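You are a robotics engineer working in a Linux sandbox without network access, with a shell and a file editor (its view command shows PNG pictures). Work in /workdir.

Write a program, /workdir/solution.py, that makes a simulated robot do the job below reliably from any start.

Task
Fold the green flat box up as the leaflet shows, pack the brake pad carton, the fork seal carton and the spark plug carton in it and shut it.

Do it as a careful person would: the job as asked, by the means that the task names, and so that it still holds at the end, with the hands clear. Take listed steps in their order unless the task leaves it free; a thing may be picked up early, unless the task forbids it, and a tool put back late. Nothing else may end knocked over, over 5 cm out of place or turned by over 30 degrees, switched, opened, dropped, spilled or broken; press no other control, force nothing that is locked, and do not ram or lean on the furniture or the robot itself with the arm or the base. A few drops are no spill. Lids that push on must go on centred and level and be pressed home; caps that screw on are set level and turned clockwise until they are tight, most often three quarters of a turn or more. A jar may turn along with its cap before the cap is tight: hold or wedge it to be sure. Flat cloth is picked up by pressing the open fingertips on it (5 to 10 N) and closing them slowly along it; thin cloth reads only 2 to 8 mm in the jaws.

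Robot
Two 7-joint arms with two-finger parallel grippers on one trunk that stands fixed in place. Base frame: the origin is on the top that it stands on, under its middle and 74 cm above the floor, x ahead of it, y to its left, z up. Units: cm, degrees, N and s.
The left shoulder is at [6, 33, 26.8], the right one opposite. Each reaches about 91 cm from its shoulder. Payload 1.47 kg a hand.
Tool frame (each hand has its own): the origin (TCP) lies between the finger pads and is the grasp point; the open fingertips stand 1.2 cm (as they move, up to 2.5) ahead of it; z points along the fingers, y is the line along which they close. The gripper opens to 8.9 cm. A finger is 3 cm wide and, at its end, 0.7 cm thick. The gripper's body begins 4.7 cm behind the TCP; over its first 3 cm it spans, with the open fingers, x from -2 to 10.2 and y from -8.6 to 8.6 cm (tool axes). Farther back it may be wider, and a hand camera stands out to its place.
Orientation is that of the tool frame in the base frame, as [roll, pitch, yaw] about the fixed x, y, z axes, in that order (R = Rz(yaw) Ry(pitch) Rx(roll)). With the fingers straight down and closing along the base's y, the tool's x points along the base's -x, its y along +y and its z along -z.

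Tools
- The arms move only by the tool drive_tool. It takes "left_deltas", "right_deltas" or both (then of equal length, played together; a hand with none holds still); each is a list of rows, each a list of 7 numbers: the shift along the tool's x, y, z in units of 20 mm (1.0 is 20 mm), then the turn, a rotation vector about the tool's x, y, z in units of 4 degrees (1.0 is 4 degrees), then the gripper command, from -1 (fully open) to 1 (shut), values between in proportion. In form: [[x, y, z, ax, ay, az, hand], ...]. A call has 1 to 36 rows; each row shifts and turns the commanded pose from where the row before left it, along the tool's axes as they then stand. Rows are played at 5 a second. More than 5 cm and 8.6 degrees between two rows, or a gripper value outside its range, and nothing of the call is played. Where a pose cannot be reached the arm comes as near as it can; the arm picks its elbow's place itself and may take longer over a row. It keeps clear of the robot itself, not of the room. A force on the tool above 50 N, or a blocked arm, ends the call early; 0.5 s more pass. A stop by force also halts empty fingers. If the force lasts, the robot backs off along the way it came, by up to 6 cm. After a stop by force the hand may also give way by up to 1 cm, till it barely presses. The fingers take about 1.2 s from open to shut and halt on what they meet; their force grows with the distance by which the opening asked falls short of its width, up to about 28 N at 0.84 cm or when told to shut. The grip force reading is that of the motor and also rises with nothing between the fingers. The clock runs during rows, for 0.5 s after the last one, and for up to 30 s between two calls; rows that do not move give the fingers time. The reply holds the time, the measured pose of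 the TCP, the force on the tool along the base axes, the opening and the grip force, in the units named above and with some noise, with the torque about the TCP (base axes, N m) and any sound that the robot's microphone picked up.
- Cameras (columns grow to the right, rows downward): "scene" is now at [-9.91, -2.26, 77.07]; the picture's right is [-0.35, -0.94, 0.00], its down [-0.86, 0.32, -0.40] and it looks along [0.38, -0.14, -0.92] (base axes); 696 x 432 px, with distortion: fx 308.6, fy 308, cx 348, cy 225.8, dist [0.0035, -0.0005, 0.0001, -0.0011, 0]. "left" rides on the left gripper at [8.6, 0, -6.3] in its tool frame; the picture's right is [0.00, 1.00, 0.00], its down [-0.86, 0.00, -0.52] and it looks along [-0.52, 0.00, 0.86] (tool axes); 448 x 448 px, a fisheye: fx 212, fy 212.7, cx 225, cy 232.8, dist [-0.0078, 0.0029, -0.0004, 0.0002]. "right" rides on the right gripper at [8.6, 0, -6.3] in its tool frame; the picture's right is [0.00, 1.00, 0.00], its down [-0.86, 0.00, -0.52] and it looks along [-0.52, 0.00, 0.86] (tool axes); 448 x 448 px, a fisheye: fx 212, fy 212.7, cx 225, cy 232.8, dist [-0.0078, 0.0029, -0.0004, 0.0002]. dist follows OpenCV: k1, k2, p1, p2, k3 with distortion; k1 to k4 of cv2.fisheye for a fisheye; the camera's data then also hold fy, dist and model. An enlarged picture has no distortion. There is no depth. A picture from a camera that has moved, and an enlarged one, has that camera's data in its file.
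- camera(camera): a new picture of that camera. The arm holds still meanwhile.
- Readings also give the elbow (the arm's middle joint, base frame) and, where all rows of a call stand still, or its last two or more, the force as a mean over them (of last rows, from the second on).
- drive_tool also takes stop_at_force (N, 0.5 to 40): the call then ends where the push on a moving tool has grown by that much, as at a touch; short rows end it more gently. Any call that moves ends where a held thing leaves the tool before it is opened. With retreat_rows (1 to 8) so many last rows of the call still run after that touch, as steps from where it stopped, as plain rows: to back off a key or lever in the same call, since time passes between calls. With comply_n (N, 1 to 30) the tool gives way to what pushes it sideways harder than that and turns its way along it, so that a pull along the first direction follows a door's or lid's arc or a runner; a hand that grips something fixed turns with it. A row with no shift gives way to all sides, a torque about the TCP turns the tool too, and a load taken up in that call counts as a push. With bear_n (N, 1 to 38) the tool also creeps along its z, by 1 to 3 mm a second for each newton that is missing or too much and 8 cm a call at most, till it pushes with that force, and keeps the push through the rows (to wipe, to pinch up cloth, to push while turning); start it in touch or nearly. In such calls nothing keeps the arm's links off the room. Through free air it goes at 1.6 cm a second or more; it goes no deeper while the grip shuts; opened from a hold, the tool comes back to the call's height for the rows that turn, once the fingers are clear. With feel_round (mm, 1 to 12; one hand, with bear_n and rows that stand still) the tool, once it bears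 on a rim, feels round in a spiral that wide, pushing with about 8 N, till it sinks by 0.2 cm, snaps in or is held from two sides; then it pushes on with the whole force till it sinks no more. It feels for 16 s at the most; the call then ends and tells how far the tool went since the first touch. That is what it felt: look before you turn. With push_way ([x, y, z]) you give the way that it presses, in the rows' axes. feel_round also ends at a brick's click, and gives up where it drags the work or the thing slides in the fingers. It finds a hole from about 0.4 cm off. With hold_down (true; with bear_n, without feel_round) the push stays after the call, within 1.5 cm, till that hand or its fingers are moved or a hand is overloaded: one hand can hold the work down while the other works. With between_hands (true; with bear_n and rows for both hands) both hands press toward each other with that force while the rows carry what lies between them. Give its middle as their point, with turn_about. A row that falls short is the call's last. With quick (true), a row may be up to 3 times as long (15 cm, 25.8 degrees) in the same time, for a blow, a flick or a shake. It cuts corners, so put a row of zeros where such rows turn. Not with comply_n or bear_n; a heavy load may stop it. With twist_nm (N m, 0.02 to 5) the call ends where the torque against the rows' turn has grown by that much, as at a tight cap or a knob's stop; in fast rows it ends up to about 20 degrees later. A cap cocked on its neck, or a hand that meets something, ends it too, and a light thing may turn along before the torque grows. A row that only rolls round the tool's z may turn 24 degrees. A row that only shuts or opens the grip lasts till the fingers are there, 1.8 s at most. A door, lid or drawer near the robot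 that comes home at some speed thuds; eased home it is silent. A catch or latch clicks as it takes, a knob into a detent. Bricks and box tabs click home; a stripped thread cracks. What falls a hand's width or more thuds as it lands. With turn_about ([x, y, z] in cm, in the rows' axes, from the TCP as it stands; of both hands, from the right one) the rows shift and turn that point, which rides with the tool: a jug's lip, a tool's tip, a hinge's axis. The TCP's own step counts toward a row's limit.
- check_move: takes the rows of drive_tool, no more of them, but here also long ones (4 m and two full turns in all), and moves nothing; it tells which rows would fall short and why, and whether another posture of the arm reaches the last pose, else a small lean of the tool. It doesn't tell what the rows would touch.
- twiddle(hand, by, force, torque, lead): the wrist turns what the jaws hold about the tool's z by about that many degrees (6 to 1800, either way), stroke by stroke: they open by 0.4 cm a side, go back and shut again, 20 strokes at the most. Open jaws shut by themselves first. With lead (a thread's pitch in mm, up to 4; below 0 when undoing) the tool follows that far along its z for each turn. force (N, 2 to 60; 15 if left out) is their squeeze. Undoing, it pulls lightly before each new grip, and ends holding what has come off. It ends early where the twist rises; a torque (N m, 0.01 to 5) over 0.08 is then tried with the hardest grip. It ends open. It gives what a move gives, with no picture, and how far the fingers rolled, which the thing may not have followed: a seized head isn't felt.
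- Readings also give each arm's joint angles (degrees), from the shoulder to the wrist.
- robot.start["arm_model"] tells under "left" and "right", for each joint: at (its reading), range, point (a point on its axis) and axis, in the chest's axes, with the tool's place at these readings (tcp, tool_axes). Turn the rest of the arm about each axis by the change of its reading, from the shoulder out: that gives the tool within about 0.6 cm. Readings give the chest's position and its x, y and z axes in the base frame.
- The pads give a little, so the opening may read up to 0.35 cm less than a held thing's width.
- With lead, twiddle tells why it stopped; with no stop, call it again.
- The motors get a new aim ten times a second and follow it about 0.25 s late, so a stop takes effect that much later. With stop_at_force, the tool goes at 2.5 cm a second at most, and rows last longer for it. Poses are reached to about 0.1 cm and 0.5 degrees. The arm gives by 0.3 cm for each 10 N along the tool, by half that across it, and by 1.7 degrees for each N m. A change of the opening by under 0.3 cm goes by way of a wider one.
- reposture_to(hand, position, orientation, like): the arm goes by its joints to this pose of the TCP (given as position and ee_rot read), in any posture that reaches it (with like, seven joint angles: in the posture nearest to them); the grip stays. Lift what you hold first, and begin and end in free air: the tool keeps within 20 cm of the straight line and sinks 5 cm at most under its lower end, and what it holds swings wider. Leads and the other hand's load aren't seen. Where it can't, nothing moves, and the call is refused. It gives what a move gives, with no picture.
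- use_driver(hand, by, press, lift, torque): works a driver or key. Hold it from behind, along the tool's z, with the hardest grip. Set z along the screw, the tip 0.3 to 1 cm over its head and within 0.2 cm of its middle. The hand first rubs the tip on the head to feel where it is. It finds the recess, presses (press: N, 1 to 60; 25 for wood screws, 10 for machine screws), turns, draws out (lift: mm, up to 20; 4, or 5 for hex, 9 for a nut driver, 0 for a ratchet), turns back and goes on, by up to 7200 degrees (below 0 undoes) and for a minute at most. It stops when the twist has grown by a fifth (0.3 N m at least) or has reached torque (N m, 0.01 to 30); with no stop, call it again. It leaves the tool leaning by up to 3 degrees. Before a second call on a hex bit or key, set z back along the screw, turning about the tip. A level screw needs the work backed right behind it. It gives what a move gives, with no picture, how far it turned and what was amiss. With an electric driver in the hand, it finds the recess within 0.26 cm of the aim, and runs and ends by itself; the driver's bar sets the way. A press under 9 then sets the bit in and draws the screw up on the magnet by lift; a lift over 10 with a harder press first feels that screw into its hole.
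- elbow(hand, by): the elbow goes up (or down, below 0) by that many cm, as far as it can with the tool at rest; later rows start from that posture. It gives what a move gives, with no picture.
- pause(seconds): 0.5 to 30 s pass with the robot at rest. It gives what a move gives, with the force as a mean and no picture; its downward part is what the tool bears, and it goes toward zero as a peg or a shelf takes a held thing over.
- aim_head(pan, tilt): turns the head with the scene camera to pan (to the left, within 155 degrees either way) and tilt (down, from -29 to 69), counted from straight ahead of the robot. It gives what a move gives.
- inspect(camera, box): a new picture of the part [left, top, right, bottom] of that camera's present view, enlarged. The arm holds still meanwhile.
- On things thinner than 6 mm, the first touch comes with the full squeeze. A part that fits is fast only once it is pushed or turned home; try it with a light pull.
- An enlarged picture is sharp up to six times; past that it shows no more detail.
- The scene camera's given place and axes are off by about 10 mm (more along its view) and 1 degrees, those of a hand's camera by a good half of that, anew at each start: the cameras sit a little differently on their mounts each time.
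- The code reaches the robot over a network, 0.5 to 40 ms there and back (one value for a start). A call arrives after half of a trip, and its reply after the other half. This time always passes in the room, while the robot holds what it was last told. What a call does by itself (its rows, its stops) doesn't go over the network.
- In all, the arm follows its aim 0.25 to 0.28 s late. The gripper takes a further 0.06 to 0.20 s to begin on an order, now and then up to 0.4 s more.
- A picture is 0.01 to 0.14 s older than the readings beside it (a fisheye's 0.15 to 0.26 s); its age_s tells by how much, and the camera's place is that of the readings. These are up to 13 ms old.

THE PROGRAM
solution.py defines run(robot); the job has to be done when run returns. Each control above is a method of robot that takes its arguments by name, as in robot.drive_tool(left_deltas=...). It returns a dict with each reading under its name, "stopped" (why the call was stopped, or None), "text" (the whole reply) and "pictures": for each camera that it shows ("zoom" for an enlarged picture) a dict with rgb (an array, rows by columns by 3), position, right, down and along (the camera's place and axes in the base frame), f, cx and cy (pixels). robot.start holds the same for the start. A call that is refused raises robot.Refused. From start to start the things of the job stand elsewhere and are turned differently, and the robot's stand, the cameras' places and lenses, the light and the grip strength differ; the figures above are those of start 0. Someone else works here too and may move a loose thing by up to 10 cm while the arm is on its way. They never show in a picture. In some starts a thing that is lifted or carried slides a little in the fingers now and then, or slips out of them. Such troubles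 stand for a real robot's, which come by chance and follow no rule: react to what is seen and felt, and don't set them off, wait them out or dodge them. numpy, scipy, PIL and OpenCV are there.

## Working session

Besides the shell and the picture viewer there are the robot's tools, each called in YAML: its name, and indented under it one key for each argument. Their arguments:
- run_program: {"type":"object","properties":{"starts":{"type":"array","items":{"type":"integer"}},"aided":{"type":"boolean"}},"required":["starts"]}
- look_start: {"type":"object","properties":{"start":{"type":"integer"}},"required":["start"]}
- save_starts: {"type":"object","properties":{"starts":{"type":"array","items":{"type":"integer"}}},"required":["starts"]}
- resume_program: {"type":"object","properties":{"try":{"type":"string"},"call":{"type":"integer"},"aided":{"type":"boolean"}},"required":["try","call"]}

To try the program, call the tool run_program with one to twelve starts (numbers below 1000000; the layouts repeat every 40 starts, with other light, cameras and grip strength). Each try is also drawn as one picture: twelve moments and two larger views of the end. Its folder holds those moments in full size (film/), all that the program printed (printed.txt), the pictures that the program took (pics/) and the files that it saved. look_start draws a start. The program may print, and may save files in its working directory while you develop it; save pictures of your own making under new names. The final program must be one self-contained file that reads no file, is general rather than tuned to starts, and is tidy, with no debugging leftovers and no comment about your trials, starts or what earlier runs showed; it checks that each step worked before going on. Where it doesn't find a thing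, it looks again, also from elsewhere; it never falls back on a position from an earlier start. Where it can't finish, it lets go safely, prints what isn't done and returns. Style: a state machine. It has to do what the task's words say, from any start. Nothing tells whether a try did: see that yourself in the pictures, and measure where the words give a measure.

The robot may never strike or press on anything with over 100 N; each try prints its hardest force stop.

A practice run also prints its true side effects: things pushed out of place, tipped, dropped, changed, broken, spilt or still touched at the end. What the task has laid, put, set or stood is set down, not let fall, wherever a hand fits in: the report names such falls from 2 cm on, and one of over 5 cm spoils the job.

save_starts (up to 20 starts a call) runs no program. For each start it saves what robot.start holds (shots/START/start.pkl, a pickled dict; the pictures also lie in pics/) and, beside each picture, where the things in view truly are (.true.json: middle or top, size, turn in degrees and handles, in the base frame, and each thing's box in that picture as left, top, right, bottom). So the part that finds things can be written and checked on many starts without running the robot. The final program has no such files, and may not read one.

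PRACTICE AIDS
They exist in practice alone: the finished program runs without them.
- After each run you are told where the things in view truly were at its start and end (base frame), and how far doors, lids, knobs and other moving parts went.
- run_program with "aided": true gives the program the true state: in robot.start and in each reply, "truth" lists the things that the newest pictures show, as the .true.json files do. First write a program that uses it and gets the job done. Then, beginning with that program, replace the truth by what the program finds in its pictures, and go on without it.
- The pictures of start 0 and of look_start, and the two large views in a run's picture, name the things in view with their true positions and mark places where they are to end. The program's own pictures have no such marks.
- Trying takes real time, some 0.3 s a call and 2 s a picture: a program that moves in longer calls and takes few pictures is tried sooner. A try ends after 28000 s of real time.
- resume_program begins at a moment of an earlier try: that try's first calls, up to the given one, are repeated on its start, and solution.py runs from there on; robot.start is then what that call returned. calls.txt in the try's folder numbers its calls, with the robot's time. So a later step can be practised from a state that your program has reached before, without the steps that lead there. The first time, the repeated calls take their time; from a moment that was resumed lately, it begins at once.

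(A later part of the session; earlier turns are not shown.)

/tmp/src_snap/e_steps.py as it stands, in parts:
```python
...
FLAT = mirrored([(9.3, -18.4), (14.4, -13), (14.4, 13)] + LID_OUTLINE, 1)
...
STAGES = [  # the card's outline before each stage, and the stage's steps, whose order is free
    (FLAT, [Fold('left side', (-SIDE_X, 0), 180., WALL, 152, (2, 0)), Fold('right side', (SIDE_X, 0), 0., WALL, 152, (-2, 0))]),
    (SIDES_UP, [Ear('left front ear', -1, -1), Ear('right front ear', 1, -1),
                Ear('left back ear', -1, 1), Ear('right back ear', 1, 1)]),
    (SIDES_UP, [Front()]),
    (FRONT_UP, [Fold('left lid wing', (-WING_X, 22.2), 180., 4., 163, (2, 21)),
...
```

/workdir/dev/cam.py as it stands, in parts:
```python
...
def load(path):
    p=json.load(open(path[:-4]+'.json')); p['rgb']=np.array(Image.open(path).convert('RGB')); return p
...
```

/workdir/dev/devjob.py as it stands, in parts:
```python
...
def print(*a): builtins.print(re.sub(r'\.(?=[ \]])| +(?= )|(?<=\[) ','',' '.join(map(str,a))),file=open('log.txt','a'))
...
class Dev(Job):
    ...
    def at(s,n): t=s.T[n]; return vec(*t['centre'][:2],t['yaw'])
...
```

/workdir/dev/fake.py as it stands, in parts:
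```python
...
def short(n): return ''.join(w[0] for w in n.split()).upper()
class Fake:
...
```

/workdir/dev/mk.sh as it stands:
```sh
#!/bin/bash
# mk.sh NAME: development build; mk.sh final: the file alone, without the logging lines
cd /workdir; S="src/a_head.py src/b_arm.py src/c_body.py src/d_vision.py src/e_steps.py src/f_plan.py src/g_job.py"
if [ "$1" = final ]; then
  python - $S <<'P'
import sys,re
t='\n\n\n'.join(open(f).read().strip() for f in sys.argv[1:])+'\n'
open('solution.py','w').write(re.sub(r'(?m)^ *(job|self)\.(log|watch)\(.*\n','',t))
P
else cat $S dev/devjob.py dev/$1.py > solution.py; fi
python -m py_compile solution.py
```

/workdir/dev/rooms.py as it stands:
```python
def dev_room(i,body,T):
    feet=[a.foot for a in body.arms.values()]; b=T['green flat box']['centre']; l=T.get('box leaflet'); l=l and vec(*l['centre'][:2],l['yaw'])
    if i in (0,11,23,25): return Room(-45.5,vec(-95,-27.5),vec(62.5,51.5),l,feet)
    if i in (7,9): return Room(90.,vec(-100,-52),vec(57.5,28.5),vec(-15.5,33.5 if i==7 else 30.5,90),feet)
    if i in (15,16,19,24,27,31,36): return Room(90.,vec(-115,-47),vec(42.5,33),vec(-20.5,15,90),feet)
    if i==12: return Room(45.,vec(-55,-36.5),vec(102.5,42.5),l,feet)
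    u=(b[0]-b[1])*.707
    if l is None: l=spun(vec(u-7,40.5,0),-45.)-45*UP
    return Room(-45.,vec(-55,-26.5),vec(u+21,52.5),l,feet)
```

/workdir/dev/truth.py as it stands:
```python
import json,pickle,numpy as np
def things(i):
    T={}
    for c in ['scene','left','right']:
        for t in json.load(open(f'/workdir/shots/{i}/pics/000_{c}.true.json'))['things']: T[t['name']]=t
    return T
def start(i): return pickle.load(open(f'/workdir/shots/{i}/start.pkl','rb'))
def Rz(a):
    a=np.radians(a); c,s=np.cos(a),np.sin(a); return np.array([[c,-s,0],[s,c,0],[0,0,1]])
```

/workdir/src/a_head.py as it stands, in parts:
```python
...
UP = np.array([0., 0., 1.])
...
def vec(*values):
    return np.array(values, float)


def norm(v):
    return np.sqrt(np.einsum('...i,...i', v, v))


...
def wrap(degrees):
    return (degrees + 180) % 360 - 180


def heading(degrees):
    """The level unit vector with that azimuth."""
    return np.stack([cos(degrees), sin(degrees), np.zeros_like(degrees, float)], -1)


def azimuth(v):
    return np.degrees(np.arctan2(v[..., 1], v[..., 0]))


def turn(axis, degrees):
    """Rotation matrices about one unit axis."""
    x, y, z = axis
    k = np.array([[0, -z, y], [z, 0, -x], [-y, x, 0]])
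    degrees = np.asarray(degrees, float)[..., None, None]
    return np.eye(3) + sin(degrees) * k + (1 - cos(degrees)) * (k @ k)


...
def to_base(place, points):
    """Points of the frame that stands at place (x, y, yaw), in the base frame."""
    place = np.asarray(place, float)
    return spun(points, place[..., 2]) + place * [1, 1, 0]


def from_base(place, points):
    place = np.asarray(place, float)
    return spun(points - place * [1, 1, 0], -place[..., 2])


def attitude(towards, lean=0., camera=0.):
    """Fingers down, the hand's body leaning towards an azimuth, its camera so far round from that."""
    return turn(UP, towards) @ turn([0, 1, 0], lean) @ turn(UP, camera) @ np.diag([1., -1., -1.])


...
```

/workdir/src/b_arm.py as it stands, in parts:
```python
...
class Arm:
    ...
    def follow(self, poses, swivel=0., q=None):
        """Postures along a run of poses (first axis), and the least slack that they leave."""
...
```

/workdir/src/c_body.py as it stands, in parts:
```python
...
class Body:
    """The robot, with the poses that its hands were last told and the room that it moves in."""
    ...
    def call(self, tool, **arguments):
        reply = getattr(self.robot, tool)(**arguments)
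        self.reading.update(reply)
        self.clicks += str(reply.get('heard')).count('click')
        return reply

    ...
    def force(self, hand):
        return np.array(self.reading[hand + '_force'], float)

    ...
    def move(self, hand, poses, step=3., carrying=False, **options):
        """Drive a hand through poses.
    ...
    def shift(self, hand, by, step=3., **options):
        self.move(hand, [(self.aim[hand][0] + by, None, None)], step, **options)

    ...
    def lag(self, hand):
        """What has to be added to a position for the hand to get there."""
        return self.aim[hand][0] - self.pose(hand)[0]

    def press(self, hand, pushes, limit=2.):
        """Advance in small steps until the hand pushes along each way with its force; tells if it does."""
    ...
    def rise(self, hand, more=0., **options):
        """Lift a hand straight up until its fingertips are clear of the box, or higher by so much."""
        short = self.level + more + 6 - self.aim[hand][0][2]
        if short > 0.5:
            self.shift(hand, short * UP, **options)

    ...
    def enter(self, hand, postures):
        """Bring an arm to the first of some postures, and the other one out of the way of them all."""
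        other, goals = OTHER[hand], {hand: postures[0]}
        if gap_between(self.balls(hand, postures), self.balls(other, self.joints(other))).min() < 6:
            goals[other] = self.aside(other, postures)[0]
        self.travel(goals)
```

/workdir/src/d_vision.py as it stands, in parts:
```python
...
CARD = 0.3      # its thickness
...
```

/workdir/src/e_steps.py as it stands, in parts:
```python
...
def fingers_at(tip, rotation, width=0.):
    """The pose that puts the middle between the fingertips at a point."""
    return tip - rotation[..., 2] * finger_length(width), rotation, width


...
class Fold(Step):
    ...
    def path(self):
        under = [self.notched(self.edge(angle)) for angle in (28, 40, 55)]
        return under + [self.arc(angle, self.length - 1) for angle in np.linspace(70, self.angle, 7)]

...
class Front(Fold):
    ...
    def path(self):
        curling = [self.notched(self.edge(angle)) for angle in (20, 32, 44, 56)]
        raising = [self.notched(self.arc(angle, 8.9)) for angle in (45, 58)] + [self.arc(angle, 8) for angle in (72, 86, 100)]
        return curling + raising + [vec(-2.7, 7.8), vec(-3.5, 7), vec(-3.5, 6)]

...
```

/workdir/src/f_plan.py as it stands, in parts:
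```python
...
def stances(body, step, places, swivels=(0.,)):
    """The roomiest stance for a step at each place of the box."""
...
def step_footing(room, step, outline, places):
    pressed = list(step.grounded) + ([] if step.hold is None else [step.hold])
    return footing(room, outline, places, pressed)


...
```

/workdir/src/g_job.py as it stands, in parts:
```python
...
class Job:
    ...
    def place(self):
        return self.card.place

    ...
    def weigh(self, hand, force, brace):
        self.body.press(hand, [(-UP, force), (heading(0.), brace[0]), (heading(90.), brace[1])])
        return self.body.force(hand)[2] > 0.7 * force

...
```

```bash
cd /workdir; export OMP_NUM_THREADS=1 OPENBLAS_NUM_THREADS=1; cat > /tmp/x5.py <<'E'
import sys,pickle,numpy as np
for i in sys.argv[1:]:
    d=pickle.load(open(f'/tmp/chart{i}.pkl','rb')); P=d['places']; y=np.unique(P[:,2]); y0=y[18]
    print('start',i,'yaw',y0,{''.join(w[0] for w in n.split()):(int(np.isfinite(c).sum()),int((c<32).sum())) for n,c in d['costs'].items()})
    c=np.minimum(d['costs']['left side'],d['costs']['right side'])
    print('   ',' '.join(f"{int(a-y0)}:{int((c[P[:,2]==a]<32).sum())}/{int(np.isfinite(c[P[:,2]==a]).sum())}" for a in y[12:25]))
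    k=np.flatnonzero((P[:,2]==y0)&np.isfinite(c)); print('   ',[(*map(int,P[j,:2]),int(c[j])) for j in k[np.argsort(c[k])][:12]])
E
python /tmp/x5.py 0 23 11 25 15 7 9 8 27; grep -hv "not done" /tmp/dryA.log /tmp/dryB.log | grep ^start | tail -12 | cut -c1-330
```

```text
start 0 yaw -58.0 {'ls': (174, 37), 'rs': (172, 40), 'lfe': (312, 100), 'rfe': (405, 158), 'lbe': (379, 116), 'rbe': (263, 80), 'fw': (133, 0), 'llw': (357, 122), 'rlw': (280, 104), 'lf': (307, 93), 'c': (977, 602), 'l': (131, 29)}
    -60:0/8 -50:0/1 -40:1/1 -30:1/2 -20:1/1 -10:0/1 0:0/3 10:0/1 20:0/1 30:0/0 40:0/2 50:0/6 60:2/7
    [(33, -39, 65), (33, -33, 69), (36, -36, 69)]
start 23 yaw -34.0 {'ls': (149, 27), 'rs': (130, 19), 'lfe': (264, 77), 'rfe': (311, 119), 'lbe': (273, 99), 'rbe': (199, 65), 'fw': (105, 0), 'llw': (258, 72), 'rlw': (199, 75), 'lf': (272, 73), 'c': (842, 486), 'l': (103, 21)}
    -60:0/1 -50:0/2 -40:0/1 -30:0/1 -20:0/1 -10:0/0 0:0/2 10:0/1 20:0/1 30:0/3 40:1/7 50:2/9 60:0/14
    [(12, 6, 74), (9, -21, 125)]
start 11 yaw -69.0 {'ls': (184, 45), 'rs': (180, 27), 'lfe': (348, 93), 'rfe': (389, 177), 'lbe': (351, 134), 'rbe': (273, 84), 'fw': (117, 0), 'llw': (347, 108), 'rlw': (288, 106), 'lf': (306, 85), 'c': (993, 590), 'l': (121, 23)}
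    -60:0/7 -50:0/7 -40:0/3 -30:0/4 -20:1/3 -10:0/4 0:0/1 10:1/1 20:0/2 30:0/1 40:0/0 50:0/1 60:0/4
    [(33, -33, 62)]
start 25 yaw -70.0 {'ls': (168, 36), 'rs': (164, 22), 'lfe': (314, 81), 'rfe': (355, 162), 'lbe': (317, 123), 'rbe': (246, 67), 'fw': (112, 0), 'llw': (300, 94), 'rlw': (245, 98), 'lf': (286, 70), 'c': (937, 552), 'l': (114, 19)}
    -60:0/7 -50:0/6 -40:0/4 -30:0/4 -20:0/3 -10:0/2 0:0/0 10:1/1 20:0/0 30:0/0 40:0/0 50:0/1 60:0/4
    []
start 15 yaw 68.0 {'ls': (456, 137), 'rs': (445, 138), 'lfe': (692, 221), 'rfe': (715, 257), 'lbe': (775, 315), 'rbe': (706, 281), 'fw': (267, 0), 'llw': (582, 250), 'rlw': (601, 246), 'lf': (462, 161), 'c': (1817, 1181), 'l': (226, 78)}
    -60:12/29 -50:10/25 -40:11/19 -30:1/22 -20:0/14 -10:2/16 0:1/18 10:3/9 20:3/19 30:2/19 40:2/17 50:3/17 60:1/21
    [(36, -18, 11), (36, -12, 37), (27, -45, 37), (27, -39, 38), (30, -42, 42), (27, 27, 47), (24, 24, 47), (36, -24, 48), (24, -42, 51), (27, 21, 56), (21, 21, 59), (24, 18, 64)]
start 7 yaw 124.0 {'ls': (922, 375), 'rs': (908, 373), 'lfe': (1378, 626), 'rfe': (1377, 621), 'lbe': (1395, 682), 'rbe': (1366, 658), 'fw': (633, 0), 'llw': (1072, 549), 'rlw': (1113, 531), 'lf': (986, 453), 'c': (2909, 2046), 'l': (516, 227)}
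    -60:6/31 -50:14/30 -40:15/29 -30:18/29 -20:16/34 -10:7/34 0:6/34 10:6/43 20:23/47 30:21/56 40:27/50 50:35/54 60:38/56
    [(39, -39, 0), (36, -42, 0), (39, 27, 1), (39, -45, 8), (39, 21, 27), (33, -39, 31), (33, -45, 34), (27, -21, 47), (36, 24, 51), (27, -27, 53), (36, -36, 63), (36, 30, 64)]
start 9 yaw 58.0 {'ls': (924, 367), 'rs': (912, 368), 'lfe': (1370, 616), 'rfe': (1347, 623), 'lbe': (1377, 670), 'rbe': (1359, 648), 'fw': (602, 0), 'llw': (1088, 547), 'rlw': (1098, 525), 'lf': (995, 450), 'c': (2876, 2056), 'l': (523, 215)}
    -60:37/55 -50:35/54 -40:27/45 -30:18/50 -20:15/36 -10:6/35 0:4/31 10:8/35 20:17/32 30:16/27 40:14/33 50:13/33 60:8/35
    [(39, -27, 0), (39, 39, 0), (36, 42, 13), (39, -21, 18), (36, -24, 41), (27, 21, 47), (33, 39, 53), (39, -15, 55), (27, 27, 60), (42, -24, 62), (42, -36, 62), (42, -30, 62)]
start 8 yaw -42.0 {'ls': (707, 300), 'rs': (687, 287), 'lfe': (942, 406), 'rfe': (994, 461), 'lbe': (1126, 515), 'rbe': (989, 442), 'fw': (400, 0), 'llw': (973, 440), 'rlw': (946, 437), 'lf': (899, 370), 'c': (2909, 2268), 'l': (367, 163)}
    -60:13/15 -50:9/15 -40:8/13 -30:4/10 -20:4/11 -10:6/17 0:9/17 10:11/26 20:17/26 30:19/34 40:25/40 50:21/42 60:18/37
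    [(30, -6, 13), (30, -12, 13), (27, -3, 13), (24, -6, 13), (33, -39, 16), (21, -9, 16), (33, -9, 18), (36, -42, 19), (27, -9, 24), (33, -45, 46), (42, -48, 56), (24, 0, 58)]
start 27 yaw 66.0 {'ls': (457, 138), 'rs': (438, 142), 'lfe': (684, 221), 'rfe': (711, 256), 'lbe': (773, 325), 'rbe': (698, 283), 'fw': (257, 0), 'llw': (555, 256), 'rlw': (576, 249), 'lf': (478, 165), 'c': (1809, 1171), 'l': (231, 84)}
    -60:14/30 -50:13/27 -40:12/23 -30:2/20 -20:0/19 -10:0/13 0:3/20 10:3/11 20:2/18 30:4/19 40:2/12 50:2/16 60:2/15
    [(36, -18, 18), (27, -45, 19), (36, -24, 22), (30, -42, 39), (24, -42, 44), (27, 21, 47), (24, 24, 47), (36, -12, 48), (30, 24, 48), (27, -39, 50), (27, 27, 50), (24, 18, 65)]
start 0 [ 26. -28. -58.] chart 36s: s:l[30. 21.] b:r[12. 15.] ->[ 33. -33. -58.].++++++ LS(2). ->[ 39. -30.  52.] ->[ 39. -30.  52.] RS(3). LFE(4). RBE(4). ->[ 33. -39. -38.] RFE(4). LBE(4). FW(2). ->[ 30. -36. -18.] LLW(5). RLW(5). ->[  39.  -21. -198.] ->[  39.  -21. -198.] LF(5). f:l s:r b:r L(4). | done 12 robot 709s calls 3
start 23 [ 29. -33. -34.] chart 39s: f:r[30. 27.] s:r[27. 15.] b:r[15. 15.] ->[  9. -21. -34.]. ->[  9. -21. -34.] !! ->[  9. -21. -34.] !! ->[  9. -21. -34.] !! ->[  9. -21. -34.] | done 0 robot 108s calls 61 cpu 54s [('slide LS', 'left', 0.1, -2.4, 0.0, 84)]
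start 11 [ 32. -32. -69.] chart 44s: f:l[30. 21.] b:r[27. 33.]++++++ RS(4). ->[ 42. -27.  61.] LS(4). LFE(4) RBE(4). ->[ 33. -39. -29.] RFE(4). LBE(3). FW(2). LLW(3). RLW(5). ->[  36.  -18. -189.] ->[  36.  -18. -189.] LF(5). f:r s:r b:r L(4). | done 12 robot 694s calls 307 cpu 80s []
start 25 [ 30. -31. -70.] chart 44s: !! !! !! | done 0 robot 3s calls 2 cpu 45s []
start 15 [32. 23. 68.] chart 90s: f:r[ 24. -57.] s:r[ 39. -60.] b:r[ 12. -66.] ->[24. 24. 68.]. ->[24. 24. 68.] !! ->[24. 24. 68.] !!+-++++ RS(0). ->[ 30.  -9. -42.] LS(3). LFE(4). LBE(4). RBE(4). ->[ 33. -27.   8.] RFE(4). FW(1). RLW(4). ->[ 36. -27.  -2.] LLW(5). LF(5). f:r s:r b:r L(4). | done 12 robot 691s calls 317 cpu 138s
start 8 [ 45. -57. -42.] chart 97s: f:r[15.  9.] s:r[27. 18.] b:l[ 12. -12.] ->[ 36. -42. -42.].++++++ RS(2). ->[  36.  -36. -102.] LS(4). LFE(4) RBE(4). ->[ 33. -39. -42.] RFE(4). LBE(4). FW(1). RLW(4). ->[ 33. -27.  -2.] LLW(3). LF(4). f:l s:r b:l L(3). | done 12 robot 709s calls 326 cpu 134s []
start 7 [ 30.  40. 124.] chart 132s: f:r[ 30. -51.] s:r[ 45. -48.] b:r[ 18. -60.] ->[ 39.  27. 124.] !! ->[ 39.  27. 124.] !! ->[ 39.  27. 124.] !! ->[ 39.  27. 124.] | done 0 robot 83s calls 47 cpu 146s []
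start 9 [26. 42. 58.] chart 135s: s:l[ 12. -12.] b:r[ 36. -36.] ->[39. 39. 58.] !! ->[39. 39. 58.] !! b:r[ 39. -57.] ->[39. 39. 58.] !! ->[39. 39. 58.] | done 0 robot 76s calls 49 cpu 148s []
```

```bash
cd /workdir; pkill -f dev/fake.py; cat dev/rooms.py > dev/h1.py; cat >> dev/h1.py <<'E'
def run(robot):
    j=Dev(robot); b=j.body; h='right'; b.room=dev_room(8,b,j.T); j.card.place=j.at('green flat box'); yaw=j.place[2]
    k=int(abs(robot.start['right_position'][1])*1000+abs(robot.start['left_position'][1])*77)%2
    def truth():
        b.call('camera',camera=h); return j.at('green flat box')
    for w,F,spot in ((8.9,12,(0,6)),(8.9,17,(0,6)),(8.9,14,(0,-5)),(0,11,(0,-5))):
        p=truth(); j.card.place=p; R=attitude(azimuth(b.arms[h].foot-p*[1,1,0]),0,180)
        pose=fingers_at(to_base(p,vec(*spot,CARD)),R,w)
        q,_=b.arms[h].follow([(pose[0]+UP*9,R)]); b.enter(h,q)
        b.move(h,[(pose[0]+UP*6,R,w),(pose[0]+UP*0.6,None,None)]); b.shift(h,b.lag(h)-1.1*UP,0.2); j.weigh(h,F,np.zeros(2)); out=f'w{w} F{F} {spot}:'
        for d,a,n in (((0,0),30,12),((0,0),-30,6),((0,0),-20,20),((0,0),20,4),(heading(yaw)[:2]*-6,0,5),(heading(yaw)[:2]*6,0,10),(heading(yaw+90)[:2]*-4,-15,8),(heading(yaw+90)[:2]*4,15,8)):
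            p0=j.at('green flat box'); s0=from_base(p0,b.pose(h)[0]); P,Q=b.aim[h]
            try: b.move(h,[(P+vec(*d,0)*t,turn(UP,a*t)@Q,None) for t in np.arange(1,n+1)/n]); st=''
            except Trouble: st='STOP'
            p1=j.at('green flat box'); s1=from_base(p1,b.pose(h)[0])
            out+=f'\n  d{norm(vec(*d)):.0f} a{a} n{n} turned {wrap(p1[2]-p0[2]):.0f} slip {(s1-s0)[:2]} Fz {b.force(h)[2]:.0f} {st}'
            b.press(h,[(-UP,F)])
        print(out); b.rise(h)
E
dev/mk.sh h1
```

```text
(no output)
```

run_program:
  starts: [10,32]
  aided: true

```text
start 10: the program ran to its end; ended at 140 s after 107 calls; force stops 1, the hardest at 50 N; side effects: none; picture: runs/063_start10/film.png
truly, at the start (base frame, cm): green flat box middle [50.4, -55.3, 0.2], turned -46.0 degrees; brake pad carton middle [36.7, -26.9, 1.1], turned -63.0 degrees; green flat box inside top [50.6, -55.2, 0.3], turned -46.0 degrees; fork seal carton middle [28.6, -36.6, 1.0], turned -48.0 degrees; spark plug carton middle [43.0, -16.4, 1.2], turned 54.0 degrees; green flat box left front ear middle [34.3, -54.0, 0.2], turned to -0.0 degrees (shut 90.0, open 0.0); green flat box left side middle [42.1, -46.6, 0.2], turned to 0.0 degrees (shut 90.0, open 0.0); green flat box front wall middle [42.8, -62.6, 0.2], turned to -0.0 degrees (shut 90.0, open 0.0); green flat box wall top middle [40.8, -64.5, 0.2], turned to -0.0 degrees (shut 90.0, open 0.0); green flat box left back ear middle [49.7, -39.3, 0.2], turned to 0.0 degrees (shut 90.0, open 0.0); green flat box inner wall middle [38.9, -66.3, 0.2], turned to 0.0 degrees (shut 90.0, open 0.0); green flat box back wall middle [58.1, -48.0, 0.2], turned to -0.0 degrees (shut 90.0, open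 0.0); box leaflet middle [77.2, -18.3, 13.3], turned -45.0 degrees; green flat box right front ear middle [51.0, -71.4, 0.2], turned to -0.0 degrees (shut 90.0, open 0.0); green flat box left lid wing middle [58.0, -32.8, 0.2], turned to 0.0 degrees (shut 90.0, open 0.0); green flat box right side middle [58.8, -64.0, 0.2], turned to 0.0 degrees (shut 90.0, open 0.0)
truly, at the end (base frame, cm): green flat box middle [49.4, -56.3, 0.2], turned -45.0 degrees; brake pad carton middle [36.7, -26.9, 1.1], turned -63.0 degrees; green flat box inside top [49.5, -56.1, 0.3], turned -45.0 degrees; fork seal carton middle [28.6, -36.6, 1.0], turned -48.0 degrees; spark plug carton middle [43.0, -16.4, 1.2], turned 54.0 degrees; green flat box front wall middle [41.9, -63.7, 0.2], turned to 0.0 degrees (shut 90.0, open 0.0); green flat box wall top middle [39.9, -65.6, 0.2], turned to 0.1 degrees (shut 90.0, open 0.0); green flat box inner wall middle [38.0, -67.5, 0.2], turned to 0.0 degrees (shut 90.0, open 0.0); green flat box left side middle [40.9, -47.7, 0.2], turned to 0.9 degrees (shut 90.0, open 0.0); green flat box left front ear middle [33.3, -55.2, 0.2], turned to 0.5 degrees (shut 90.0, open 0.0); green flat box right side middle [57.9, -64.8, 0.2], turned to 0.8 degrees (shut 90.0, open 0.0); green flat box right front ear middle [50.2, -72.4, 0.2], turned to 0.4 degrees (shut 90.0, open 0.0); green flat box back wall middle [56.9, -48.8, 0.2], turned to 0.0 degrees (shut 90.0, open 0.0); green flat box left back ear middle [48.4, -40.3, 0.2], turned to 0.7 degrees (shut 90.0, open 0.0); green flat box right back ear middle [65.4, -57.4, 0.2], turned to 0.4 degrees (shut 90.0, open 0.0); green flat box lid middle [64.1, -41.8, 0.2], turned to -0.0 degrees (shut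 90.0, open 0.0)
truly, parts that move: green flat box left front ear turns from 90 (shut) to 0 (open) degrees: -0 at the start, -0.1 to 0.5 on the way, 0.5 at the end; green flat box left side turns from 90 (shut) to 0 (open) degrees: 0 at the start, 0 to 1.4 on the way, 0.9 at the end; green flat box front wall turns from 90 (shut) to 0 (open) degrees: -0 at the start, -0 to 0.6 on the way, 0 at the end; green flat box wall top turns from 90 (shut) to 0 (open) degrees: -0 at the start, -0 to 0.1 on the way, 0.1 at the end; green flat box left back ear turns from 90 (shut) to 0 (open) degrees: 0 at the start, 0 to 1.4 on the way, 0.7 at the end; green flat box inner wall turns from 90 (shut) to 0 (open) degrees: 0 at the start, 0 to 0 on the way, 0 at the end; green flat box back wall turns from 90 (shut) to 0 (open) degrees: -0 at the start, -0 to 0.2 on the way, 0 at the end; green flat box right front ear turns from 90 (shut) to 0 (open) degrees: -0 at the start, -0 to 0.4 on the way, 0.4 at the end

start 32: the program ran to its end; ended at 139 s after 106 calls; force stops 2, the hardest at 50 N; side effects: none; picture: runs/063_start32/film.png
truly, at the start (base frame, cm): green flat box middle [47.4, -57.6, 0.2], turned -47.0 degrees; brake pad carton middle [32.2, -32.0, 1.1], turned 95.0 degrees; green flat box inside top [47.5, -57.5, 0.3], turned -47.0 degrees; fork seal carton middle [51.5, -19.1, 1.0], turned -119.0 degrees; spark plug carton middle [41.0, -22.7, 1.2], turned 26.0 degrees; green flat box left side middle [39.1, -48.8, 0.2], turned to 0.0 degrees (shut 90.0, open 0.0); green flat box left front ear middle [31.3, -56.2, 0.2], turned to -0.0 degrees (shut 90.0, open 0.0); green flat box front wall middle [39.7, -64.9, 0.2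], turned to -0.0 degrees (shut 90.0, open 0.0); green flat box left back ear middle [46.7, -41.6, 0.2], turned to 0.0 degrees (shut 90.0, open 0.0); green flat box wall top middle [37.7, -66.7, 0.2], turned to -0.0 degrees (shut 90.0, open 0.0); green flat box inner wall middle [35.7, -68.6, 0.2], turned to 0.0 degrees (shut 90.0, open 0.0); green flat box back wall middle [55.0, -50.3, 0.2], turned to -0.0 degrees (shut 90.0, open 0.0); box leaflet middle [76.6, -19.8, 13.3], turned -45.0 degrees; green flat box right side middle [55.6, -66.4, 0.2], turned to 0.0 degrees (shut 90.0, open 0.0); green flat box right front ear middle [47.8, -73.7, 0.2], turned to -0.0 degrees (shut 90.0, open 0.0); green flat box left lid wing middle [55.0, -35.2, 0.2], turned to 0.0 degrees (shut 90.0, open 0.0)
truly, at the end (base frame, cm): green flat box middle [44.2, -55.4, 0.2], turned -45.0 degrees; brake pad carton middle [32.2, -32.0, 1.1], turned 95.0 degrees; green flat box inside top [44.3, -55.3, 0.3], turned -45.0 degrees; fork seal carton middle [51.5, -19.1, 1.0], turned -119.0 degrees; spark plug carton middle [41.0, -22.7, 1.2], turned 26.0 degrees; green flat box front wall middle [36.7, -62.9, 0.2], turned to 0.1 degrees (shut 90.0, open 0.0); green flat box wall top middle [34.8, -64.8, 0.2], turned to 0.0 degrees (shut 90.0, open 0.0); green flat box inner wall middle [32.9, -66.8, 0.2], turned to 0.0 degrees (shut 90.0, open 0.0); green flat box left side middle [35.6, -46.9, 0.2], turned to 0.7 degrees (shut 90.0, open 0.0); green flat box left front ear middle [28.1, -54.5, 0.2], turned to 0.0 degrees (shut 90.0, open 0.0); green flat box right side middle [52.7, -63.9, 0.2], turned to 0.5 degrees (shut 90.0, open 0.0); green flat box right front ear middle [45.2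, -71.5, 0.2], turned to 0.0 degrees (shut 90.0, open 0.0); green flat box back wall middle [51.6, -47.9, 0.2], turned to -0.0 degrees (shut 90.0, open 0.0); green flat box left back ear middle [43.1, -39.4, 0.2], turned to 0.7 degrees (shut 90.0, open 0.0); green flat box right back ear middle [60.1, -56.4, 0.2], turned to 0.3 degrees (shut 90.0, open 0.0); green flat box lid middle [58.7, -40.8, 0.2], turned to 0.0 degrees (shut 90.0, open 0.0)
truly, parts that move: green flat box left side turns from 90 (shut) to 0 (open) degrees: 0 at the start, 0 to 0.7 on the way, 0.7 at the end; green flat box left front ear turns from 90 (shut) to 0 (open) degrees: -0 at the start, -0 to -0 on the way, 0 at the end; green flat box front wall turns from 90 (shut) to 0 (open) degrees: -0 at the start, -0 to 0.1 on the way, 0.1 at the end; green flat box left back ear turns from 90 (shut) to 0 (open) degrees: 0 at the start, 0 to 1.1 on the way, 0.7 at the end; green flat box wall top turns from 90 (shut) to 0 (open) degrees: -0 at the start, -0 to -0 on the way, 0 at the end; green flat box inner wall turns from 90 (shut) to 0 (open) degrees: 0 at the start, 0 to 0 on the way, 0 at the end; green flat box back wall turns from 90 (shut) to 0 (open) degrees: -0 at the start, -0 to 0.1 on the way, -0 at the end; green flat box right side turns from 90 (shut) to 0 (open) degrees: 0 at the start, 0 to 0.6 on the way, 0.5 at the end
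```

```bash
cd /workdir; for d in runs/063_*; do echo $d; cut -c1-110 $d/log.txt; done
```

```text
runs/063_start10
w8.9 F12 (0, 6):
 d0 a30 n12 turned 0 slip [-0.3 0.2] Fz 10 
 d0 a-30 n6 turned 0 slip [0 -0.2] Fz 7 
 d0 a-20 n20 turned 0 slip [0 0] Fz 7 
 d0 a20 n4 turned 0 slip [-0 0.1] Fz 8 
 d6 a0 n5 turned 1 slip [-1.2 0.2] Fz 13 
 d6 a0 n10 turned 1 slip [0.9 -0.1] Fz 12 
 d4 a-15 n8 turned -5 slip [0.2 -1.6] Fz 10 
 d4 a15 n8 turned 4 slip [-0.2 1.2] Fz 9 
 STOP row 3 (right hand): the held thing left the tool; the commanded pose is no
w8.9 F17 (0, 6):
 d0 a30 n12 turned 1 slip [-0.1 0.2] Fz 9 
 d0 a-30 n6 turned 0 slip [0.1 -0.2] Fz 9 
 d0 a-20 n20 turned 0 slip [0.1 0.1] Fz 12 
 d0 a20 n4 turned 0 slip [-0.1 0.1] Fz 10 
 d6 a0 n5 turned 1 slip [-1.4 0.2] Fz 13 
 d6 a0 n10 turned 1 slip [1.2 0.1] Fz 15 
 d4 a-15 n8 turned -5 slip [0.3 -0.9] Fz 13 
 d4 a15 n8 turned 5 slip [-0 0.7] Fz 15 
 STOP row 3 (right hand): the held thing left the tool; the commanded pose is no
w8.9 F14 (0, -5):
 d0 a30 n12 turned 1 slip [-0.1 0.1] Fz 8 
 d0 a-30 n6 turned 0 slip [0.1 -0.1] Fz 9 
 d0 a-20 n20 turned 0 slip [-0 -0] Fz 8 
 d0 a20 n4 turned 0 slip [-0 0.1] Fz 10 
 d6 a0 n5 turned -3 slip [-1 0.3] Fz 11 
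 d6 a0 n10 turned 2 slip [1.6 -0.4] Fz 14 
 d4 a-15 n8 turned -5 slip [0.1 -1.2] Fz 11 
 d4 a15 n8 turned 4 slip [0.1 1.3] Fz 10 
 STOP row 3 (right hand): the held thing left the tool; the commanded pose is no
 STOP row 10 (right hand): the force on the tool passed its limit at 50 N (the r
w0 F11 (0, -5):
 d0 a30 n12 turned 0 slip [-0.1 0.3] Fz 10 
 d0 a-30 n6 turned 0 slip [0.3 -0.6] Fz 10 
 d0 a-20 n20 turned 0 slip [-0.1 -0 ] Fz 11 
 d0 a20 n4 turned 0 slip [0 0.4] Fz 12 
 d6 a0 n5 turned -4 slip [-1.6 0.1] Fz 8 
 d6 a0 n10 turned 1 slip [0.8 -0.1] Fz 2 STOP
 d4 a-15 n8 turned 0 slip [-0.1 -1.3] Fz 10 
 d4 a15 n8 turned 1 slip [-0.1 1.2] Fz 10 
runs/063_start32
 STOP row 6 (right hand): the force on the tool passed its limit at 50 N (the re
w8.9 F12 (0, 6):
 d0 a30 n12 turned 1 slip [-0.1 0.3] Fz 8 
 d0 a-30 n6 turned 0 slip [0 -0.3] Fz 6 
 d0 a-20 n20 turned 0 slip [0 0.1] Fz 10 
 d0 a20 n4 turned 0 slip [-0.1 0 ] Fz 8 
 d6 a0 n5 turned 1 slip [-1.2 0.1] Fz 11 
 d6 a0 n10 turned 0 slip [0.3 -0.1] Fz 3 STOP
 d4 a-15 n8 turned -5 slip [0.3 -1.6] Fz 9 
 d4 a15 n8 turned 4 slip [-0.2 1.3] Fz 10 
w8.9 F17 (0, 6):
 d0 a30 n12 turned 1 slip [-0.1 0.1] Fz 12 
 d0 a-30 n6 turned 0 slip [0.1 -0.1] Fz 8 
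 d0 a-20 n20 turned 0 slip [-0.1 0 ] Fz 11 
 d0 a20 n4 turned 0 slip [-0 0] Fz 8 
 d6 a0 n5 turned 1 slip [-1.3 0.2] Fz 15 
 d6 a0 n10 turned 1 slip [0.8 -0.1] Fz 15 
 d4 a-15 n8 turned -5 slip [0.2 -0.9] Fz 12 
 d4 a15 n8 turned 6 slip [0.2 0.7] Fz 20 
 STOP row 3 (right hand): the held thing left the tool; the commanded pose is no
w8.9 F14 (0, -5):
 d0 a30 n12 turned 1 slip [0.1 0.2] Fz 8 
 d0 a-30 n6 turned 0 slip [-0 -0.1] Fz 9 
 d0 a-20 n20 turned 0 slip [0.1 0.1] Fz 9 
 d0 a20 n4 turned 0 slip [-0 0.1] Fz 10 
 d6 a0 n5 turned -3 slip [-0.9 0.1] Fz 14 
 d6 a0 n10 turned 2 slip [1.8 -0.3] Fz 14 
 d4 a-15 n8 turned -5 slip [0.1 -1.3] Fz 9 
 d4 a15 n8 turned 4 slip [0.1 1.3] Fz 11 
 STOP row 3 (right hand): the held thing left the tool; the commanded pose is no
 STOP row 8 (right hand): the force on the tool passed its limit at 50 N (the re
w0 F11 (0, -5):
 d0 a30 n12 turned 0 slip [0 0.2] Fz 12 
 d0 a-30 n6 turned 0 slip [0.1 -0.4] Fz 9 
 d0 a-20 n20 turned 0 slip [0 -0.1] Fz 10 
 d0 a20 n4 turned 0 slip [-0.1 0.4] Fz 9 
 d6 a0 n5 turned -3 slip [-1.7 0.1] Fz 13 
 d6 a0 n10 turned 1 slip [0.8 -0.1] Fz 1 STOP
 d4 a-15 n8 turned -2 slip [-0 -0.9] Fz 10 
 d4 a15 n8 turned 2 slip [-0.1 0.8] Fz 12 
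```

```bash
cd /workdir; export OMP_NUM_THREADS=1 OPENBLAS_NUM_THREADS=1; cat > /tmp/x6.py <<'E'
import sys; sys.path.insert(0,'/workdir/dev')
exec(open('/workdir/dev/fake.py').read().split("if __name__")[0])
for i in map(int,sys.argv[1:]):
    r=Fake(i); b=Body(r); T=truth.things(i); b.room=dev_room(i,b,T); p=vec(*T['green flat box']['centre'][:2],T['green flat box']['yaw']); t=time.time()
    g=p+np.stack(np.meshgrid(np.arange(-24,25,3.),np.arange(-24,25,3.),[0.]),-1).reshape(-1,3); k0=len(g)//2; out=''
    for step in STAGES[0][1]:
        f=step_footing(b.room,step,FLAT,g); ok=np.flatnonzero((f>0.5)|(np.arange(len(g))==k0)); R=np.full(len(g),-9.)
        R[ok]=[s.room for s in stances(b,step,g[ok],(0.,25.,-25.))]
        m=np.minimum(R,f); o=np.argsort(-np.minimum(m,3)+norm(g-p)/30)[:3]
        out+=f' | {short(step.name)} here f{f[k0]:.1f} s{R[k0]:.1f} '+' '.join(f'{(g[k]-p)[:2]} f{f[k]:.1f} s{R[k]:.1f}' for k in o)
    print(i,p,out,f'{time.time()-t:.0f}s',flush=True)
E
python /tmp/x6.py 0 11 23 25 7 9 12 > /tmp/o1 & python /tmp/x6.py 15 16 19 24 27 31 36 > /tmp/o2; wait; cat /tmp/o1 /tmp/o2
```

```text
0 [ 26. -28. -58.]  | LS here f-3.9 s0.6 [ 9. -9.] f2.4 s3.4 [ 6. -6.] f0.9 s2.3 [ 6. -9.] f1.6 s0.8 | RS here f-3.9 s0.7 [-6. -3.] f0.9 s-1.9 [-9.  0.] f1.8 s-3.2 [-6. -6.] f1.0 s-3.3 2s
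11 [ 32. -32. -69.]  | LS here f1.2 s0.9 [ 3. -3.] f1.5 s2.4 [ 0. -6.] f1.5 s3.0 [0. 0.] f1.2 s0.9 | RS here f1.2 s3.7 [0. 0.] f1.2 s3.7 [-12.  -3.] f0.9 s-3.4 [-15.   0.] f3.0 s-4.0 2s
23 [ 29. -33. -34.]  | LS here f0.3 s-9.0 [-18.  12.] f0.9 s-0.1 [-21.  12.] f1.2 s-0.5 [-24.   9.] f1.3 s-3.7 | RS here f0.3 s0.4 [0. 0.] f0.3 s0.4 [-12.   6.] f2.4 s-3.2 [-15.   6.] f4.2 s-3.4 1s
25 [ 30. -31. -70.]  | LS here f-0.5 s0.2 [ 3. -3.] f1.3 s1.5 [ 3. -6.] f1.3 s2.5 [0. 0.] f-0.5 s0.2 | RS here f-0.5 s2.9 [ 3. -3.] f1.0 s3.7 [0. 0.] f-0.5 s2.9 [-12.   0.] f2.0 s-2.9 2s
7 [ 30.  40. 124.]  | LS here f-0.3 s2.3 [  9. -12.] f4.0 s3.7 [  9. -15.] f4.4 s3.7 [  9. -18.] f4.4 s3.0 | RS here f-0.3 s1.9 [  9. -12.] f4.0 s1.7 [12.  0.] f1.4 s3.0 [ 9. -9.] f1.4 s2.4 3s
9 [26. 42. 58.]  | LS here f-0.8 s-9.0 [12. -3.] f3.9 s3.7 [12.  0.] f2.9 s3.7 [15.  0.] f2.7 s3.7 | RS here f-0.8 s-1.7 [12. -3.] f3.9 s3.7 [15. -3.] f2.7 s3.7 [15. -6.] f2.7 s3.7 2s
12 [64. 49.  6.]  | LS here f4.1 s-9.0 [-12. -18.] f7.6 s2.7 [ -6. -21.] f6.3 s2.7 [ -9. -21.] f8.4 s2.7 | RS here f4.1 s-9.0 [-15. -18.] f5.7 s2.9 [-15. -15.] f3.8 s2.8 [-15. -21.] f7.5 s2.8 3s
15 [32. 23. 68.]  | LS here f-0.4 s-9.0 [-3.  3.] f2.8 s1.6 [-6.  0.] f4.2 s1.6 [-6.  3.] f5.4 s1.6 | RS here f-0.4 s0.6 [-3.  3.] f1.6 s1.1 [-6.  3.] f1.6 s0.8 [0. 3.] f0.6 s1.5 2s
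16 [32. 18. 62.]  | LS here f-2.2 s1.6 [-9.  3.] f3.5 s1.8 [-3.  3.] f1.8 s1.6 [-3.  6.] f1.8 s1.6 | RS here f-2.2 s-0.9 [-3.  6.] f1.8 s0.9 [-3.  9.] f0.9 s1.9 [-6.  9.] f0.9 s1.6 2s
19 [ 28.  25. 102.]  | LS here f-3.3 s-0.3 [ 9. -9.] f2.9 s3.7 [  9. -12.] f2.9 s3.7 [  9. -15.] f2.6 s3.7 | RS here f-3.3 s-9.0 [ 9. -9.] f2.9 s2.9 [  9. -12.] f2.9 s3.1 [  9. -15.] f2.6 s3.1 2s
24 [24. 20. 87.]  | LS here f-3.7 s-4.1 [12. -9.] f2.9 s3.3 [ 6. 12.] f2.8 s2.5 [6. 9.] f2.3 s1.9 | RS here f-3.7 s-9.0 [12. -9.] f2.9 s3.6 [ 9. -9.] f1.9 s3.1 [15. -3.] f1.8 s3.7 3s
27 [24. 24. 66.]  | LS here f3.8 s1.6 [0. 0.] f3.8 s1.6 [3. 0.] f4.8 s1.6 [ 0. -3.] f3.8 s1.6 | RS here f3.8 s0.2 [0. 3.] f0.8 s0.9 [3. 3.] f0.8 s1.4 [6. 3.] f0.8 s1.6 3s
31 [30. 19. 92.]  | LS here f-3.1 s1.2 [ 6. -6.] f2.9 s3.7 [ 0. 12.] f1.9 s2.3 [9. 0.] f1.4 s3.7 | RS here f-3.1 s0.6 [ 6. -6.] f2.9 s3.7 [9. 0.] f1.4 s3.7 [ 9. -3.] f1.4 s3.7 3s
36 [32. 26. 71.]  | LS here f0.9 s-0.9 [-6.  0.] f5.1 s1.6 [-9. -3.] f2.4 s1.6 [-9.  0.] f2.4 s1.4 | RS here f0.9 s1.5 [0. 0.] f0.9 s1.5 [  6. -21.] f1.5 s2.1 [-3.  0.] f1.8 s0.9 2s
```

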